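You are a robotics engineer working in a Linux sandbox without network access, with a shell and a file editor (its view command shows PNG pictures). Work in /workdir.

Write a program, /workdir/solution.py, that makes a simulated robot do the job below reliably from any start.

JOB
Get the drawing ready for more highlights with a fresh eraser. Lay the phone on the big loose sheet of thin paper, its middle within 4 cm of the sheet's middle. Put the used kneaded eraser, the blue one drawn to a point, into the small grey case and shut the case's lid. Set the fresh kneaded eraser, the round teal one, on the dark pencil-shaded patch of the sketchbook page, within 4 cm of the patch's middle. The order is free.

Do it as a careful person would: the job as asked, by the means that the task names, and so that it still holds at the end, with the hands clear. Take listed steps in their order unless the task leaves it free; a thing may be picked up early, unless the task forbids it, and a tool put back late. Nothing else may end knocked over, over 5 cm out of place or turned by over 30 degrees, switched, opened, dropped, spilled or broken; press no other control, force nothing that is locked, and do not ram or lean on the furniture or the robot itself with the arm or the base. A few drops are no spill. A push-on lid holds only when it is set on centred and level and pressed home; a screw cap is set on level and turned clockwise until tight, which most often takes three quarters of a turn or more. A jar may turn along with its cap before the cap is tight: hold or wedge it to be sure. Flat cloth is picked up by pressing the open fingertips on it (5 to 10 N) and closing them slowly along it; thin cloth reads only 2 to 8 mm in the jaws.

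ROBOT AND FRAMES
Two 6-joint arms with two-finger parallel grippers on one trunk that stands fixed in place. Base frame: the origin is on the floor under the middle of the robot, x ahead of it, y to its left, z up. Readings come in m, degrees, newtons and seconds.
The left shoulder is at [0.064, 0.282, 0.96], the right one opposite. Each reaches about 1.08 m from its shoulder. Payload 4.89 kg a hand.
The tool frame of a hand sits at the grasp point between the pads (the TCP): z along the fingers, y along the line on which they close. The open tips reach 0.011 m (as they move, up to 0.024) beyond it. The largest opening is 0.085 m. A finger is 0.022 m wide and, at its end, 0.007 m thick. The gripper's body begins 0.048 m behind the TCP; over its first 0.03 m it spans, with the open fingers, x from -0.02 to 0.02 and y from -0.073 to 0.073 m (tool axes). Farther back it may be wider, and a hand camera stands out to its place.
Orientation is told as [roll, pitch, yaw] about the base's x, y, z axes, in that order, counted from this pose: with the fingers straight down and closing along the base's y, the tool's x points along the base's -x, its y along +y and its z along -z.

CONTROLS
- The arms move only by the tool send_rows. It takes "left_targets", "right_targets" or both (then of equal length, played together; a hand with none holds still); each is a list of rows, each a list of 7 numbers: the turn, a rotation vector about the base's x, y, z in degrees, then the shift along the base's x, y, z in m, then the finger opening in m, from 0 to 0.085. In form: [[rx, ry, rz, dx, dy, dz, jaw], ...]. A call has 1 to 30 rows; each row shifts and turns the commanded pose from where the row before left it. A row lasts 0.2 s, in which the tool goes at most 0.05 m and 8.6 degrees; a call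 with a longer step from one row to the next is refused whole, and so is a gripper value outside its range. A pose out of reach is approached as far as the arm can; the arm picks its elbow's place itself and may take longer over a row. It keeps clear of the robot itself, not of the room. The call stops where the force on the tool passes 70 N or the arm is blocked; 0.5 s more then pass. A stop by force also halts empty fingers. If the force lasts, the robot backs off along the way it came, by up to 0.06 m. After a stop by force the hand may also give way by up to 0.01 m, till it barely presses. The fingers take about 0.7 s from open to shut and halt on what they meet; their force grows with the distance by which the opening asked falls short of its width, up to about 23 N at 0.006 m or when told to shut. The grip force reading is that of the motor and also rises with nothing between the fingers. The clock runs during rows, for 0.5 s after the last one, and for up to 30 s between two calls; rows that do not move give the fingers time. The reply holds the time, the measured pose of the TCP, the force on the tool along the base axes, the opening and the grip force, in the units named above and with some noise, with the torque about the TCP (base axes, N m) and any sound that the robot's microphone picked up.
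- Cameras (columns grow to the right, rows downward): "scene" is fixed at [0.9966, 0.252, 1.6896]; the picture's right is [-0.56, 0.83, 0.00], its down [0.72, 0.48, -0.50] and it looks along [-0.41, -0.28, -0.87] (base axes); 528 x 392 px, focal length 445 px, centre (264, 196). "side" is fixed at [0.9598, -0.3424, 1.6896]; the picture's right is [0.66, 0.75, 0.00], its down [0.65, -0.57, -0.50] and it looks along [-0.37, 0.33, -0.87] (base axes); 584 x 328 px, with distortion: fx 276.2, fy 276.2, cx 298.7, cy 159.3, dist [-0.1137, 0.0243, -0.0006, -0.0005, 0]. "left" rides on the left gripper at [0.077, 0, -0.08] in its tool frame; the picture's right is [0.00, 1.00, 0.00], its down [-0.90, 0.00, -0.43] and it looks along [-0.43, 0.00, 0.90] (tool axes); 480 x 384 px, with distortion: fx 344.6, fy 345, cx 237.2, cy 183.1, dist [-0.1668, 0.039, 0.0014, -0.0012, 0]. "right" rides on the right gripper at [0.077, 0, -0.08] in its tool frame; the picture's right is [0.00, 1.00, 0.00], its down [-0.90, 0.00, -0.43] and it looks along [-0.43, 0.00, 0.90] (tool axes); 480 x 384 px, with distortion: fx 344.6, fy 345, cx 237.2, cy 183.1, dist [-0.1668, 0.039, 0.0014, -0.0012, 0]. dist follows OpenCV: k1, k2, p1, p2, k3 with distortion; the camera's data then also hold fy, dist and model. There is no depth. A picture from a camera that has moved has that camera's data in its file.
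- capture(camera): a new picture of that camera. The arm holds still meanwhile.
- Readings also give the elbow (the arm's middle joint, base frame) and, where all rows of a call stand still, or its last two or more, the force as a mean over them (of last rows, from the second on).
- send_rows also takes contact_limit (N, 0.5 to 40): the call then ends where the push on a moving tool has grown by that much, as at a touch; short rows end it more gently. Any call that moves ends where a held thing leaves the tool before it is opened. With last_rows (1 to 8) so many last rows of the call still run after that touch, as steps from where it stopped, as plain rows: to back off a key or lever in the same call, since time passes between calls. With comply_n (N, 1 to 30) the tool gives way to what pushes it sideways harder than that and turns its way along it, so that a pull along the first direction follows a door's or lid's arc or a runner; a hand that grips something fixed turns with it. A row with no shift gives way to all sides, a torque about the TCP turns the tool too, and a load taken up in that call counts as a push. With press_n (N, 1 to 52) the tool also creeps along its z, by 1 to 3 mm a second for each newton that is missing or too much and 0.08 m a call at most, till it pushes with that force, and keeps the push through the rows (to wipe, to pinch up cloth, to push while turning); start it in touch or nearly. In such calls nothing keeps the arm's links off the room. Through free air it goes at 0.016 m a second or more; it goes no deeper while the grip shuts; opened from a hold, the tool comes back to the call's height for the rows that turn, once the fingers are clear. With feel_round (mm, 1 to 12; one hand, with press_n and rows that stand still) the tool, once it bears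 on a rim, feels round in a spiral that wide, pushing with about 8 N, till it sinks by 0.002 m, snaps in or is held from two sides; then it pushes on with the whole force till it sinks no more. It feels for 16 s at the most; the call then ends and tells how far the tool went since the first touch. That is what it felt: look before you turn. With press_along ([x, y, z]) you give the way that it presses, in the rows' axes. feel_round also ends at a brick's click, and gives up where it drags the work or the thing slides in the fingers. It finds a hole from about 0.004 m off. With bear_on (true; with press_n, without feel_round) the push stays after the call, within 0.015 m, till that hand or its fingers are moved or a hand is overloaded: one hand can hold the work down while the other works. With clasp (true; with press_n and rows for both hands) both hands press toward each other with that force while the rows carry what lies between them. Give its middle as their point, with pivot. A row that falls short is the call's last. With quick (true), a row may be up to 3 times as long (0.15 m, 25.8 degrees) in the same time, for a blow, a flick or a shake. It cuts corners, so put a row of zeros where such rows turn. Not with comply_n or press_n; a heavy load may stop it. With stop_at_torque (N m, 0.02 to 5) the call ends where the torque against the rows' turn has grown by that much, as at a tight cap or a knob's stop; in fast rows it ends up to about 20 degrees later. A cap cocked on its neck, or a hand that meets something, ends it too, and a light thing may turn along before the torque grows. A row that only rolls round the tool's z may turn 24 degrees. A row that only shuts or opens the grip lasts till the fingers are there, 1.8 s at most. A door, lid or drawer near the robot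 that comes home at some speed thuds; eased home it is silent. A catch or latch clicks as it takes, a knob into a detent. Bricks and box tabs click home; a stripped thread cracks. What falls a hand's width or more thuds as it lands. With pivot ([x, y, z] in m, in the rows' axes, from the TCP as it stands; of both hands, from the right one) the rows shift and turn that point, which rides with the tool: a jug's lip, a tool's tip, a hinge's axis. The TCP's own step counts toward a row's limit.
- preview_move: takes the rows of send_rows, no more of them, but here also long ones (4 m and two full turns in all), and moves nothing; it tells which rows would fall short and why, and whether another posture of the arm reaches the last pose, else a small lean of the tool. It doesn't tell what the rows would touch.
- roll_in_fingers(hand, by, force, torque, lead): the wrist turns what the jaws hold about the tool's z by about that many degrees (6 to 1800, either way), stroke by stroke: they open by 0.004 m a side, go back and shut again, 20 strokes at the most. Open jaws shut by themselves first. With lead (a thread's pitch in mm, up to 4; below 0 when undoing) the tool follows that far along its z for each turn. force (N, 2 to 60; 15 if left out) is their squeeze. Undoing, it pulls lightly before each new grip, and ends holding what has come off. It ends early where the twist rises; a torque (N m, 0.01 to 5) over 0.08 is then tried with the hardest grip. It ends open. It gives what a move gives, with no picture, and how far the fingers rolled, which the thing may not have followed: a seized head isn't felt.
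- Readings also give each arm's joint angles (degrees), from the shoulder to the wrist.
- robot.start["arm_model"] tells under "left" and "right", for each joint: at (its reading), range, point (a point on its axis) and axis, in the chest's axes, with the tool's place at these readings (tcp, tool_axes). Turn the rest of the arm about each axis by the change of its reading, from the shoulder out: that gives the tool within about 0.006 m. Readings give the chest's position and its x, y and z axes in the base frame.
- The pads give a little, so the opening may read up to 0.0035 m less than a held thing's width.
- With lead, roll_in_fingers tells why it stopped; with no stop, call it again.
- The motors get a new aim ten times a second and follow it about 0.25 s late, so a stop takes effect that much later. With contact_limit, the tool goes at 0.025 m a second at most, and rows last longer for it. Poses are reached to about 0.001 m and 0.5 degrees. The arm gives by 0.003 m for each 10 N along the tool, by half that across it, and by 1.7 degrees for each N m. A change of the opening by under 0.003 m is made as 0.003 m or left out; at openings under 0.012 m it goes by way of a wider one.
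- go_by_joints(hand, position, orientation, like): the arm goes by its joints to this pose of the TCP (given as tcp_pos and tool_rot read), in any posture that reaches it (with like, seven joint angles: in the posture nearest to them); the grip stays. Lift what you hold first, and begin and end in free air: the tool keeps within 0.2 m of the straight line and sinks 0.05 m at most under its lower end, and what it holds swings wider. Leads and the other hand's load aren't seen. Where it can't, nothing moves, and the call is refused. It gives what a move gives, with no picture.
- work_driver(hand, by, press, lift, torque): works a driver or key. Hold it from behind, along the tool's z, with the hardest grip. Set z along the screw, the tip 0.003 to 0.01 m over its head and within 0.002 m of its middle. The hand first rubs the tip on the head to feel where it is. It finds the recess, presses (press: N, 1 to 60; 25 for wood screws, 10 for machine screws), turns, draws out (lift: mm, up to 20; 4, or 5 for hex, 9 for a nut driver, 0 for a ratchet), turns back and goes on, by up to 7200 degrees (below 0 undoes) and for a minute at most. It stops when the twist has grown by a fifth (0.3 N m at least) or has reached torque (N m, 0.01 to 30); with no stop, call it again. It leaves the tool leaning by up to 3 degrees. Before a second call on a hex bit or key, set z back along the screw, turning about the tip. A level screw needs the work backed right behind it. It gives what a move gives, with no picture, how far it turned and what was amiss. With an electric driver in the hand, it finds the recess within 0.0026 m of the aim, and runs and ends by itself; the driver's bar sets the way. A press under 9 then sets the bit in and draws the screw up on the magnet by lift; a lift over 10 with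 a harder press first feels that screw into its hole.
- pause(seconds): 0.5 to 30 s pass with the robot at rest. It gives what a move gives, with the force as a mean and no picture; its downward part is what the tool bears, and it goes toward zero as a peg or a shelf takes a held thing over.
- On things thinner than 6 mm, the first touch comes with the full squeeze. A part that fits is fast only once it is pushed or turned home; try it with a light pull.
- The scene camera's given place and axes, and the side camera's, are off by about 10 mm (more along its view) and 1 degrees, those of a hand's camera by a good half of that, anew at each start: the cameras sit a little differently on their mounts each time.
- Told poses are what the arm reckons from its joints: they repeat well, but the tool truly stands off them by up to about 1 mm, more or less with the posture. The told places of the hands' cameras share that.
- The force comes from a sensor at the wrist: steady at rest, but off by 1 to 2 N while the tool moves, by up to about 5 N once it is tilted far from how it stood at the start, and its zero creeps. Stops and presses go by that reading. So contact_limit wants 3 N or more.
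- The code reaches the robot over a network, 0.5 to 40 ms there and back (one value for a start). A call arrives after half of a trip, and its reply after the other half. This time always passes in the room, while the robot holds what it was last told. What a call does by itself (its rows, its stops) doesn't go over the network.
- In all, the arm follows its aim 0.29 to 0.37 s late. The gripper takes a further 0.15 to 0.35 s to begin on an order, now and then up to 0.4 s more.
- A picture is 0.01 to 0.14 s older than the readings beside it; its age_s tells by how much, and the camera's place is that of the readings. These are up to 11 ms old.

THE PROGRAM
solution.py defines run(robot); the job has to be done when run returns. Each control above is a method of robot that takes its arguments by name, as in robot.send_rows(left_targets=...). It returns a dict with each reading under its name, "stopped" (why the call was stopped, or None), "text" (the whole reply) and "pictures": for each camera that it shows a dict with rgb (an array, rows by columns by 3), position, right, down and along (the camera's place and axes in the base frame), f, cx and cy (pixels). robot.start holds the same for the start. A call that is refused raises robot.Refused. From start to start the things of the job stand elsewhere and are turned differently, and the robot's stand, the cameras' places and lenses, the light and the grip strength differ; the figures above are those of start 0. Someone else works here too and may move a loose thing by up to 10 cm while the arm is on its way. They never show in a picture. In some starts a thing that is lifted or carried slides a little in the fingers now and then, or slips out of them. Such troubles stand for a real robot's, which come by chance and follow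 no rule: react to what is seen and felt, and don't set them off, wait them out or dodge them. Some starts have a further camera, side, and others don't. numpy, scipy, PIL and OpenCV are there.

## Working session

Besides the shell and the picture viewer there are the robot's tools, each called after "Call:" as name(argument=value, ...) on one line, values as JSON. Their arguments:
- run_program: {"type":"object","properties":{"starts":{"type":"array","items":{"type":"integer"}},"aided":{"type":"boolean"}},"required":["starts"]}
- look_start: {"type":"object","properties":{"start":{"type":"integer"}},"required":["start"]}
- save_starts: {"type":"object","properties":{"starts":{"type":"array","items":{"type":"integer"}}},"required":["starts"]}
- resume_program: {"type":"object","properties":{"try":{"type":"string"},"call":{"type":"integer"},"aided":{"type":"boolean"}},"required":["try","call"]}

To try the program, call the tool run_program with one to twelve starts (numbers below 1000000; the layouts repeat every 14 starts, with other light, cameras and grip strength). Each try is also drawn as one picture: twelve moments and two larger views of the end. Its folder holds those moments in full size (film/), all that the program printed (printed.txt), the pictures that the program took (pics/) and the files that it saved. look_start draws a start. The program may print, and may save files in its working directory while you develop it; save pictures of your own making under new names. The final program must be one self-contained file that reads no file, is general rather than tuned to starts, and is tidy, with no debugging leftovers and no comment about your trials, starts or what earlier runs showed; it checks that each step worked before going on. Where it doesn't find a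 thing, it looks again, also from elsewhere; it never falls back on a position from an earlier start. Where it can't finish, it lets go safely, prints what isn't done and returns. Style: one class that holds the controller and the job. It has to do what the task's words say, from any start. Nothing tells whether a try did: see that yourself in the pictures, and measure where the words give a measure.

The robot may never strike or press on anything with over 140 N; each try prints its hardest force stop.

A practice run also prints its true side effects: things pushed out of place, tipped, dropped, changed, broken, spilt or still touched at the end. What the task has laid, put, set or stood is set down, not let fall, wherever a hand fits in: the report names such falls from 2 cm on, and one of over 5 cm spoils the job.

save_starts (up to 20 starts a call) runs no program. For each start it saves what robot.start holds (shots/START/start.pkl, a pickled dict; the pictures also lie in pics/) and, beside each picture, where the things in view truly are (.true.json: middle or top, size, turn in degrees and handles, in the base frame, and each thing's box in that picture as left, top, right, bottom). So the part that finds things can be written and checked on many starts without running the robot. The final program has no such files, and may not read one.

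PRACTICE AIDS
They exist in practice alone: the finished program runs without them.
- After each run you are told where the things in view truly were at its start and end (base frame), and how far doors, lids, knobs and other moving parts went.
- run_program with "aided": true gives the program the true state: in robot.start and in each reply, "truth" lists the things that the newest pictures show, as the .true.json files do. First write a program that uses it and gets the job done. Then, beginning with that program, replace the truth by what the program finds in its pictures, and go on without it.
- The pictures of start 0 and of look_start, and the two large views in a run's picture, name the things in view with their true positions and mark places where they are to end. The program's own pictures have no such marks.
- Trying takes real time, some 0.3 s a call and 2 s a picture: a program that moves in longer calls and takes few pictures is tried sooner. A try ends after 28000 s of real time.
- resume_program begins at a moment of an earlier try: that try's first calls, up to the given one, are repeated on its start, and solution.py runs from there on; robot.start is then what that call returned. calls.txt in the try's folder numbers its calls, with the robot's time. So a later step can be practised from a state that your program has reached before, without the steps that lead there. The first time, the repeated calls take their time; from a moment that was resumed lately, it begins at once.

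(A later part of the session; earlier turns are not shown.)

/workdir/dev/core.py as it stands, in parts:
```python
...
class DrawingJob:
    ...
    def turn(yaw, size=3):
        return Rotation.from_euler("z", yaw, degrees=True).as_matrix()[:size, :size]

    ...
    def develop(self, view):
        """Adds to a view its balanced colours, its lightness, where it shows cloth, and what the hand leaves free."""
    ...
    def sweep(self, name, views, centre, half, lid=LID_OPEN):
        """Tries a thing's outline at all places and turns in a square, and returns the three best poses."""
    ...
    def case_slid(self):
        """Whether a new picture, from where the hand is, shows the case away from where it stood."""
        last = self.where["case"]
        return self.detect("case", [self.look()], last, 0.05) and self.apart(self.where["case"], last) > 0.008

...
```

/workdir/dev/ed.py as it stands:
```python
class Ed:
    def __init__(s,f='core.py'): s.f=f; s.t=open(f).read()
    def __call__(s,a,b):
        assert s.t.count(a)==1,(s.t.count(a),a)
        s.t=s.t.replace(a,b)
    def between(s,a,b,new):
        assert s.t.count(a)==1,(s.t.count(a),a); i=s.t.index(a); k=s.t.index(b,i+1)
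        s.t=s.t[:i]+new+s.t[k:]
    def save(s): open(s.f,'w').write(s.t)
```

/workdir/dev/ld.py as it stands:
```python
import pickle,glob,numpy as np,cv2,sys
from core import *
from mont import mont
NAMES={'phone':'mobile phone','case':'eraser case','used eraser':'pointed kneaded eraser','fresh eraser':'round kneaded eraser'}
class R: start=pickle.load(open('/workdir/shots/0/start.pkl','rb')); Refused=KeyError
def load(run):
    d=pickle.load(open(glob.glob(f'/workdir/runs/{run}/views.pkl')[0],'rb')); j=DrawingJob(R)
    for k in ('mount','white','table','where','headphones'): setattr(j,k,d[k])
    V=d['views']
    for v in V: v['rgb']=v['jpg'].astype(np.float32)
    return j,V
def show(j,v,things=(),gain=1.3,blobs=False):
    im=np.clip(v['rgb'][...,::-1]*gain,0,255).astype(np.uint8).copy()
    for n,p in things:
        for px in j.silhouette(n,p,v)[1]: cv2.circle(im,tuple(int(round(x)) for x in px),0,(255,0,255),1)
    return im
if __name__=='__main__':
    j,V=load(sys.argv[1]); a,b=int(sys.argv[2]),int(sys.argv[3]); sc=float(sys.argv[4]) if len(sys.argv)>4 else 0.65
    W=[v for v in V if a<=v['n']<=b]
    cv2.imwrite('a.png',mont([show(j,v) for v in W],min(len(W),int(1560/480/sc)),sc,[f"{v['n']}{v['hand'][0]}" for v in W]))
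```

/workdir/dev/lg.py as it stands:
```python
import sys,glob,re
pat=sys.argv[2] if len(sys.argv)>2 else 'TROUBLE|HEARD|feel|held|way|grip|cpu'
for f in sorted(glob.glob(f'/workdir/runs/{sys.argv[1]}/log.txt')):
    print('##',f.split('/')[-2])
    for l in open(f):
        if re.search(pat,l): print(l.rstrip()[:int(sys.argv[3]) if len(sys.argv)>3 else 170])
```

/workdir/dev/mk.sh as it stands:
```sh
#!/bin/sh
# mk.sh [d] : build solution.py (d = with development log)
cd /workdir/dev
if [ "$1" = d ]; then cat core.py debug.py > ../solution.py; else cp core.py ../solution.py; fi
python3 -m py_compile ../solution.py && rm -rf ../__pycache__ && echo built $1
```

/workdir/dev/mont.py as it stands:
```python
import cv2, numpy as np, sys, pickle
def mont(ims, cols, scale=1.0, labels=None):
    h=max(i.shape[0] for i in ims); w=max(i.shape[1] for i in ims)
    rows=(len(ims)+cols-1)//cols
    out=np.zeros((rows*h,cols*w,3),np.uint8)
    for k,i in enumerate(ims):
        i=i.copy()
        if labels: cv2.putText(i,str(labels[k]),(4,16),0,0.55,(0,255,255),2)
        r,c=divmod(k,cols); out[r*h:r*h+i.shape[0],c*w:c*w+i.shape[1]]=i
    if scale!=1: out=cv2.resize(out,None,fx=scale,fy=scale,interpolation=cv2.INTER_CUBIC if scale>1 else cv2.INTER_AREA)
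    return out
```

Call:
run_program(starts=[401,410], aided=true)

```text
start 401: the program ran to its end; ended at 208 s after 142 calls; force stops 0; side effects: none; picture: runs/034_start401/film.png
truly, at the start (base frame, m): mobile phone middle [0.649, -0.034, 0.771], turned -91.0 degrees; sketchbook middle [0.764, -0.051, 0.763], turned -91.0 degrees; pointed kneaded eraser middle [0.645, -0.166, 0.772]; eraser case middle [0.281, -0.158, 0.773], turned 143.0 degrees; eraser case lid middle [0.256, -0.192, 0.812], turned to 120.0 degrees (shut 0.0, open 120.0); round kneaded eraser middle [0.846, 0.229, 0.769]; headphones power key middle [0.652, 0.261, 0.831], slid to -0.0 (shut 0.0, open 0.001); plain ear cup middle [0.58, 0.249, 0.801], turned to 0.0 degrees (shut 0.0, open 95.0); keyed ear cup middle [0.672, 0.271, 0.8], turned to 0.0 degrees (shut 0.0, open 95.0); folding headphones middle [0.618, 0.262, 0.784], turned -90.0 degrees; white eraser chip middle [0.616, 0.202, 0.762], turned -90.0 degrees; clear wrapper middle [0.852, 0.233, 0.761], its own corners [[0.836, 0.252, 0.76], [0.827, 0.214, 0.76], [0.869, 0.215, 0.761], [0.873, 0.256, 0.762]], 100% lying open; thin paper sheet middle [0.76, 0.005, 0.765], its own corners [[0.554, 0.159, 0.764], [0.535, -0.118, 0.765], [0.972, -0.149, 0.765], [0.964, 0.13, 0.765]], 100% lying open; plain wooden pencil middle [0.889, 0.174, 0.763], turned 175.0 degrees; phone volume key middle [0.688, -0.073, 0.771], slid to -0.0 (shut 0.0, open 0.001)
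truly, at the end (base frame, m): mobile phone middle [0.762, 0.005, 0.771], turned -91.0 degrees; sketchbook middle [0.764, -0.051, 0.763], turned -91.0 degrees; pointed kneaded eraser middle [0.281, -0.157, 0.769]; eraser case middle [0.281, -0.157, 0.773], turned 144.0 degrees; eraser case lid middle [0.283, -0.155, 0.787], turned to -0.0 degrees (shut 0.0, open 120.0); round kneaded eraser middle [0.652, -0.168, 0.774]; folding headphones middle [0.618, 0.262, 0.784], turned -90.0 degrees; plain ear cup middle [0.58, 0.249, 0.801], turned to 0.0 degrees (shut 0.0, open 95.0); keyed ear cup middle [0.672, 0.271, 0.8], turned to 0.0 degrees (shut 0.0, open 95.0)
truly, parts that move: eraser case lid turns from 0 (shut) to 120 (open) degrees: 120 at the start, -0 to 120 on the way, -0 at the end; headphones power key slides from 0 (shut) to 1 (open) mm: -0 at the start, -0 to -0 on the way, -0 at the end; plain ear cup turns from 0 (shut) to 95 (open) degrees: 0 at the start, 0 to 0 on the way, 0 at the end; keyed ear cup turns from 0 (shut) to 95 (open) degrees: 0 at the start, 0 to 0 on the way, 0 at the end; phone volume key slides from 0 (shut) to 1 (open) mm: -0 at the start, -0 to -0 on the way, -0 at the end; phone power key slides from 0 (shut) to 1 (open) mm: -0 at the start, -0 to -0 on the way, -0 at the end
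All done.

start 410: the program ran to its end; ended at 208 s after 148 calls; force stops 0; side effects: none; picture: runs/034_start410/film.png
truly, at the start (base frame, m): mobile phone middle [0.649, -0.084, 0.771], turned -91.0 degrees; sketchbook middle [0.764, -0.101, 0.763], turned -91.0 degrees; pointed kneaded eraser middle [0.645, -0.216, 0.772]; eraser case middle [0.372, 0.009, 0.773], turned 24.0 degrees; eraser case lid middle [0.355, 0.047, 0.812], turned to 120.0 degrees (shut 0.0, open 120.0); round kneaded eraser middle [0.846, 0.178, 0.769]; headphones power key middle [0.652, 0.211, 0.831], slid to -0.0 (shut 0.0, open 0.001); plain ear cup middle [0.58, 0.199, 0.801], turned to 0.0 degrees (shut 0.0, open 95.0); phone power key middle [0.66, -0.123, 0.771], slid to -0.0 (shut 0.0, open 0.001); keyed ear cup middle [0.672, 0.22, 0.8], turned to 0.0 degrees (shut 0.0, open 95.0); phone volume key middle [0.688, -0.124, 0.771], slid to -0.0 (shut 0.0, open 0.001); folding headphones middle [0.618, 0.212, 0.784], turned -90.0 degrees; white eraser chip middle [0.616, 0.152, 0.762], turned -90.0 degrees; thin paper sheet middle [0.76, -0.045, 0.765], its own corners [[0.555, 0.108, 0.764], [0.535, -0.168, 0.765], [0.972, -0.199, 0.765], [0.964, 0.08, 0.765]], 100% lying open; clear wrapper middle [0.852, 0.183, 0.761], its own corners [[0.836, 0.202, 0.76], [0.827, 0.164, 0.76], [0.869, 0.165, 0.761], [0.874, 0.206, 0.762]], 100% lying open; plain wooden pencil middle [0.889, 0.124, 0.763], turned 175.0 degrees
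truly, at the end (base frame, m): mobile phone middle [0.762, -0.046, 0.771], turned -91.0 degrees; sketchbook middle [0.764, -0.101, 0.763], turned -91.0 degrees; pointed kneaded eraser middle [0.374, 0.008, 0.77]; eraser case middle [0.372, 0.008, 0.773], turned 24.0 degrees; eraser case lid middle [0.373, 0.006, 0.787], turned to -0.0 degrees (shut 0.0, open 120.0); round kneaded eraser middle [0.65, -0.217, 0.774]; folding headphones middle [0.618, 0.212, 0.784], turned -90.0 degrees; plain ear cup middle [0.58, 0.199, 0.801], turned to 0.0 degrees (shut 0.0, open 95.0)
truly, parts that move: eraser case lid turns from 0 (shut) to 120 (open) degrees: 120 at the start, -0 to 120 on the way, -0 at the end; headphones power key slides from 0 (shut) to 1 (open) mm: -0 at the start, -0 to -0 on the way, -0 at the end; plain ear cup turns from 0 (shut) to 95 (open) degrees: 0 at the start, 0 to 0 on the way, 0 at the end; phone power key slides from 0 (shut) to 1 (open) mm: -0 at the start, -0 to -0 on the way, -0 at the end; keyed ear cup turns from 0 (shut) to 95 (open) degrees: 0 at the start, 0 to 0 on the way, 0 at the end; phone volume key slides from 0 (shut) to 1 (open) mm: -0 at the start, -0 to -0 on the way, -0 at the end
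All done.
```

```bash
cd /workdir/dev; python3 lg.py '034*' 'TROUBLE|HEARD|feel F|tips 2[6-9]|case|lid|preview' 150
```

```text
## 034_start401
  32.1 #25 detect case r 4 [0.280 -0.160][145 119]  err [-0.9 -1.8] 1.6  q [0.94 0.44 0.42]
  38.2 #28 detect case r 1 [0.281 -0.158][144 120]  err [0.0 -0.5] 1.1  q [0.97 0.42 0.38]
  65.2 #47 unmoved case True q 0.73 d [-1.0 -0.3] [-0.5 -1.2] err [-1.0 -0.8] 0.6
  67.2 #50 unmoved case True q 0.58 d [-0.8 -0.7] [-0.5 -0.3] err [-0.8 -1.1] 0.6
  83.8 #58 detect case r 1 [0.281 -0.158][144 120]  err [-0.2 -0.4] 1.1  q [0.97 0.40 0.36]
  85.3 #61 detect case r 1 [0.281 -0.158][144 120]  err [-0.1 -0.4] 1.1  q [0.98 0.39 0.39]
  85.3 #61 == lid_shut False
  93.2 #64 feel False tips 76.0 lean [-0 0] yaw -126
  93.2 #65 unmoved case True q 0.92 d [-1.3 1.3] [-0.0 -0.3] err [-1.3 0.9] 1.1
  96.1 #66 feel False tips 66.6 lean [-0 -0] yaw -126
  96.1 #67 detect case r 1 [0.280 -0.157][144 89]  err [-0.6 1.0] 0.2  q [0.91 0.82 0.73]
 100.8 #68 feel False tips 34.0 lean [-0 0] yaw -126
 100.8 #69 HEARD heard: thud
 104.8 #69 feel True tips 28.2 lean [-0 0] yaw -126
 106.5 #70 == shut_lid None
 112.8 #73 detect case r 1 [0.281 -0.158][504 -0]  err [0.2 -0.9] 0.2  q [1.00 1.00 1.00]
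 112.8 #73 == lid_shut True
 112.8 #74 preview right hand would fall short: row 5, 6, 7, 8, 9 (row 5: joint 3 at its end (1 is at the shoulder); short by 0.082 m and 1.0 degrees;
 143.3 #95 preview right hand would fall short: row 2, 3, 4, 5, 6, 7 (row 2: joint 3 at its end (1 is at the shoulder); short by 0.015 m and 3.0 degre
 150.2 #100 preview left hand would fall short: row 7, 8, 9, 10, 11 (row 7: joint 3 at its end (1 is at the shoulder); short by 0.053 m and 3.0 degree
 155.1 #104 preview left hand would fall short: row 4, 5, 6, 7, 8 (row 4: joint 3 at its end (1 is at the shoulder); short by 0.031 m and 3.0 degrees;
 190.3 #127 preview left hand would fall short: row 1, 2, 3, 4, 5 (row 1: joint 3 at its end (1 is at the shoulder); short by 0.033 m and 9.0 degrees;
 195.0 #133 detect case l 1 [0.281 -0.158][144 1]  err [-0.0 -0.8] -0.2  q [1.00 1.00 1.00]
 195.0 #133 == lid_shut True
 195.0 #134 preview left hand would fall short: row 5, 6, 7, 8, 9 (row 5: joint 3 at its end (1 is at the shoulder); short by 0.111 m and 10.0 degrees
 199.8 #138 preview left hand would fall short: row 2, 3, 4, 5, 6, 7 (row 2: joint 3 at its end (1 is at the shoulder); short by 0.018 m and 1.0 degre
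## 034_start410
  31.8 #25 detect case r 4 [0.372 0.009][25 118]  err [-0.0 -0.1] 0.8  q [0.79 0.59 0.45]
  37.5 #28 detect case r 1 [0.373 0.009][24 120]  err [1.0 -0.3] 0.1  q [1.00 0.37 0.21]
  76.0 #53 unmoved case True q 0.98 d [-0.1 -0.0] [0.2 5.9] err [0.9 -0.3] 0.4
  77.9 #56 unmoved case True q 0.89 d [0.2 0.6] [0.2 -0.2] err [1.2 0.3] 0.4
  91.0 #64 detect case r 1 [0.373 0.008][24 120]  err [1.2 -0.7] 0.2  q [1.00 0.45 0.37]
  92.5 #67 detect case r 1 [0.373 0.008][24 120]  err [1.1 -0.7] 0.2  q [1.00 0.38 0.24]
  92.5 #67 == lid_shut False
  97.1 #70 feel False tips 75.5 lean [0 0] yaw 114
  97.1 #71 unmoved case True q 1.00 d [0.4 0.2] [0.1 -0.6] err [1.6 -0.4] 0.3
 100.0 #72 feel False tips 66.3 lean [0 0] yaw 114
 100.0 #73 detect case r 1 [0.373 0.008][24 89]  err [1.5 -0.1] 0.3  q [1.00 1.00 0.75]
 104.6 #74 feel False tips 34.5 lean [0 0] yaw 114
 104.6 #75 HEARD heard: thud
 108.3 #75 feel True tips 29.4 lean [0 0] yaw 114
 110.0 #76 == shut_lid None
 113.0 #79 detect case r 1 [0.373 0.008][384 1]  err [1.5 0.2] 0.1  q [1.00 1.00 1.00]
 113.0 #79 == lid_shut True
 113.0 #80 preview right hand would fall short: row 4, 5, 6, 7, 8 (row 4: joint 3 at its end (1 is at the shoulder); short by 0.069 m and 2.0 degrees;
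 142.1 #101 preview right hand would fall short: row 3, 4, 5, 6, 7 (row 3: joint 3 at its end (1 is at the shoulder); short by 0.071 m and 14.0 degree
 148.7 #106 preview left hand would fall short: row 7, 8, 9, 10, 11 (row 7: joint 3 at its end (1 is at the shoulder); short by 0.092 m and 5.0 degree
 153.8 #110 preview left hand would fall short: row 4, 5, 6, 7, 8 (row 4: joint 3 at its end (1 is at the shoulder); short by 0.074 m and 8.0 degrees;
 188.7 #133 preview left hand would fall short: row 1, 2, 3, 4, 5 (row 1: joint 3 at its end (1 is at the shoulder); short by 0.057 m and 15.0 degrees
 193.2 #139 detect case l 1 [0.373 0.009][384 1]  err [1.2 0.6] -0.1  q [1.00 1.00 1.00]
 193.2 #139 == lid_shut True
 193.2 #140 preview left hand would fall short: row 4, 5, 6, 7, 8 (row 4: joint 3 at its end (1 is at the shoulder); short by 0.111 m and 8.0 degrees;
```

```bash
cd /workdir/dev; python3 - <<'E'
from ld import *
import time
for run,ns in (('034_start401',(65,67)),('034_start410',(71,73))):
    j,V=load(run); j.lid_pushed=True
    for v in V:
        if v['n'] in ns:
            j.develop(v); t=v['T']['eraser case']; 
            for sh in (0,0.012,0.02,0.03):
                last=np.r_[np.array(t['centre'][:2])+j.turn(t['yaw'],2)@[0,sh],t['yaw'],120.]
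                j.where['case']=last; j.look=lambda v=v:v; t0=time.time()
                print(run,v['n'],sh,j.case_slid(),np.round(j.where['case'],3),round(time.time()-t0,2))
E
./mk.sh d
```

```text
034_start401 65 0 False [  0.28   -0.157 144.094 119.289] 0.73
034_start401 65 0.012 True [  0.28   -0.157 144.088 119.274] 0.63
034_start401 65 0.02 True [  0.28   -0.157 144.086 119.287] 0.76
034_start401 65 0.03 True [  0.28   -0.157 144.104 119.276] 0.7
034_start401 67 0 False [  0.28   -0.157 144.233  89.206] 0.67
034_start401 67 0.012 True [  0.28   -0.157 144.312  88.668] 0.79
034_start401 67 0.02 True [ 2.8000e-01 -1.5800e-01  3.2427e+02 -1.4817e+01] 0.82
034_start401 67 0.03 True [  0.28   -0.157 144.224 104.824] 0.86
034_start410 71 0 False [3.74000e-01 9.00000e-03 2.42880e+01 1.19568e+02] 0.78
034_start410 71 0.012 True [3.74000e-01 9.00000e-03 2.42860e+01 1.19572e+02] 0.73
034_start410 71 0.02 True [3.74000e-01 9.00000e-03 2.42840e+01 1.19553e+02] 0.78
034_start410 71 0.03 True [3.74000e-01 9.00000e-03 2.42860e+01 1.19571e+02] 0.85
034_start410 73 0 False [3.7300e-01 8.0000e-03 2.4315e+01 8.9189e+01] 0.65
034_start410 73 0.012 True [3.7300e-01 8.0000e-03 2.4291e+01 8.8939e+01] 0.8
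034_start410 73 0.02 True [ 3.73000e-01  8.00000e-03  2.04168e+02 -3.09200e+00] 0.73
034_start410 73 0.03 True [3.73000e-01 8.00000e-03 2.04218e+02 7.33000e-01] 0.81
built d
```

```bash
cd /workdir/dev; python3 - <<'E'
from ed import Ed
rep=Ed()
rep('''            shut = self.sweep(name, views, centre, half, 0.0)
''','''            last, shut = self.where[name], self.sweep(name, views, centre, half, 0.0)
''')
rep('''            guesses += [np.r_[self.where[name][:3], lid] for lid in (0, 45, 70, 95)]
''','''            guesses += [np.r_[spot[:2], last[2], lid] for spot in (last, shut[0]) for lid in (0, 45, 70, 92)]
''')
rep.save()
E
python3 - <<'E'
import sys; sys.path.insert(0,'/workdir/dev')
from ld import *
import time
for run,ns in (('034_start401',(65,67,73)),('034_start410',(71,73,79))):
    j,V=load(run); j.lid_pushed=True
    for v in V:
        if v['n'] in ns:
            j.develop(v); t=v['T']['eraser case']; o=''
            for sh in (0,0.012,0.02,0.03):
                last=np.r_[np.array(t['centre'][:2])+j.turn(t['yaw'],2)@[0,sh],t['yaw'],120.]
                j.where['case']=last; j.look=lambda v=v:v; t0=time.time()
                o+=f" | {j.case_slid()} {j.where['case'][2]%360:.0f}/{j.where['case'][3]:.0f} {time.time()-t0:.1f}s"
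            print(run,v['n'],v['T']['eraser case lid']['now'],o)
E
./mk.sh d
```

```text
034_start401 65 120.0  | False 144/119 1.0s | True 144/119 0.9s | True 144/119 1.0s | True 144/119 1.0s
034_start401 67 89.2  | False 144/89 0.9s | True 144/89 1.0s | True 144/89 1.0s | True 144/89 1.0s
034_start401 73 -0.0  | False 144/-0 0.9s | True 144/-0 1.0s | True 144/-0 0.9s | True 144/-0 0.9s
034_start410 71 120.0  | False 24/120 1.0s | True 24/120 0.9s | True 24/120 1.0s | True 24/120 1.0s
034_start410 73 88.5  | False 24/89 0.8s | True 24/89 0.9s | True 24/89 0.9s | True 24/89 1.0s
034_start410 79 -0.0  | False 24/1 1.0s | True 24/1 0.9s | True 24/1 0.9s | True 24/1 1.0s
built d
```

```bash
cd /workdir/dev && ./mk.sh && cmp core.py ../solution.py && awk 'length>120' ../solution.py | wc -l; diff final_028.py core.py
```

```text
built
0
47a48,50
> # The way of the fingertips that shut the lid: how far behind the case's middle, and how high over the table.
> LID_PUSH = ((0.08, HIGH), (0.08, 0.066), (0.068, 0.066), (0.053, 0.073), (0.038, 0.075), (0.022, 0.069),
>             (0.009, 0.06), (-0.002, 0.048), (-0.008, 0.038), (-0.01, 0.034), (-0.01, 0.018))
163a167,170
>     def check_arrival(self, hand, goal):
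>         if np.linalg.norm(self.pose(hand)[:3] - goal[:3]) > 0.006:
>             raise RuntimeError(f"the {hand} hand fell short of its goal")
> 
170,171c177
<             if np.linalg.norm(self.pose(hand)[:3] - path[-1][:3]) > 0.006:
<                 raise RuntimeError(f"the {hand} hand fell short of its goal")
---
>             self.check_arrival(hand, path[-1])
180a187,188
>         if not stopped:
>             self.check_arrival(self.hand, path[-1])
195a204,206
>         """Whether the working hand can follow a path, with some of its wrist's roll to spare at both ends."""
>         roll = np.array([0, 0, 0, 0, 0, 12])
>         path = [path[0] + roll, path[0] - roll, *path, path[-1] + roll, path[-1] - roll]
607c618
<             shut = self.sweep(name, views, centre, half, 0.0)
---
>             last, shut = self.where[name], self.sweep(name, views, centre, half, 0.0)
609c620
<             guesses += [np.r_[self.where[name][:3], lid] for lid in (0, 45, 70, 95)]
---
>             guesses += [np.r_[spot[:2], last[2], lid] for spot in (last, shut[0]) for lid in (0, 45, 70, 92)]
849,850c860,862
<     def release(self, gap):
<         """Opens the fingers by a gap and draws them up."""
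---
>     def release(self):
>         """Opens the fingers, for the used eraser no wider than the case allows, and draws them up."""
>         gap = 0.005 if self.load == "used eraser" else 0.015
860c872
<         self.release(0.015)
---
>         self.release()
865c877
<             self.release(0.015)
---
>             self.release()
918c930
<                 self.release(0.005)
---
>                 self.release()
926a939,943
>     def case_slid(self):
>         """Whether a new picture, from where the hand is, shows the case away from where it stood."""
>         last = self.where["case"]
>         return self.detect("case", [self.look()], last, 0.05) and self.apart(self.where["case"], last) > 0.008
> 
928c945
<         """Pushes the lid over from behind with the closed fingertips and eases it down onto the rim."""
---
>         """Pushes the lid over from behind with the closed fingertips, along its arc, and eases it onto the rim."""
934,936c951,952
<                     for behind, height in ((0.08, HIGH), (0.08, 0.062), (0.025, 0.062), (0.01, 0.06),
<                                            (-0.002, 0.048), (-0.008, 0.038), (-0.01, 0.034), (-0.01, 0.018))]
<             if abs(yaw - self.bearing(case)) < 145 and self.reachable(*path):
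---
>                     for behind, height in LID_PUSH]
>             if self.reachable(*path):
944c960,963
<         self.feel(*path[2:-1], force=4.0, step=0.005)
---
>         if self.feel(*path[2:5], force=4.0, step=0.005) or self.case_slid():
>             raise RuntimeError("the lid did not come upright")
>         if self.feel(*path[5:-1], force=4.0, step=0.005) and self.tip_height(self.pose()) > LOW:
>             raise RuntimeError("the lid stuck on its way down")
```

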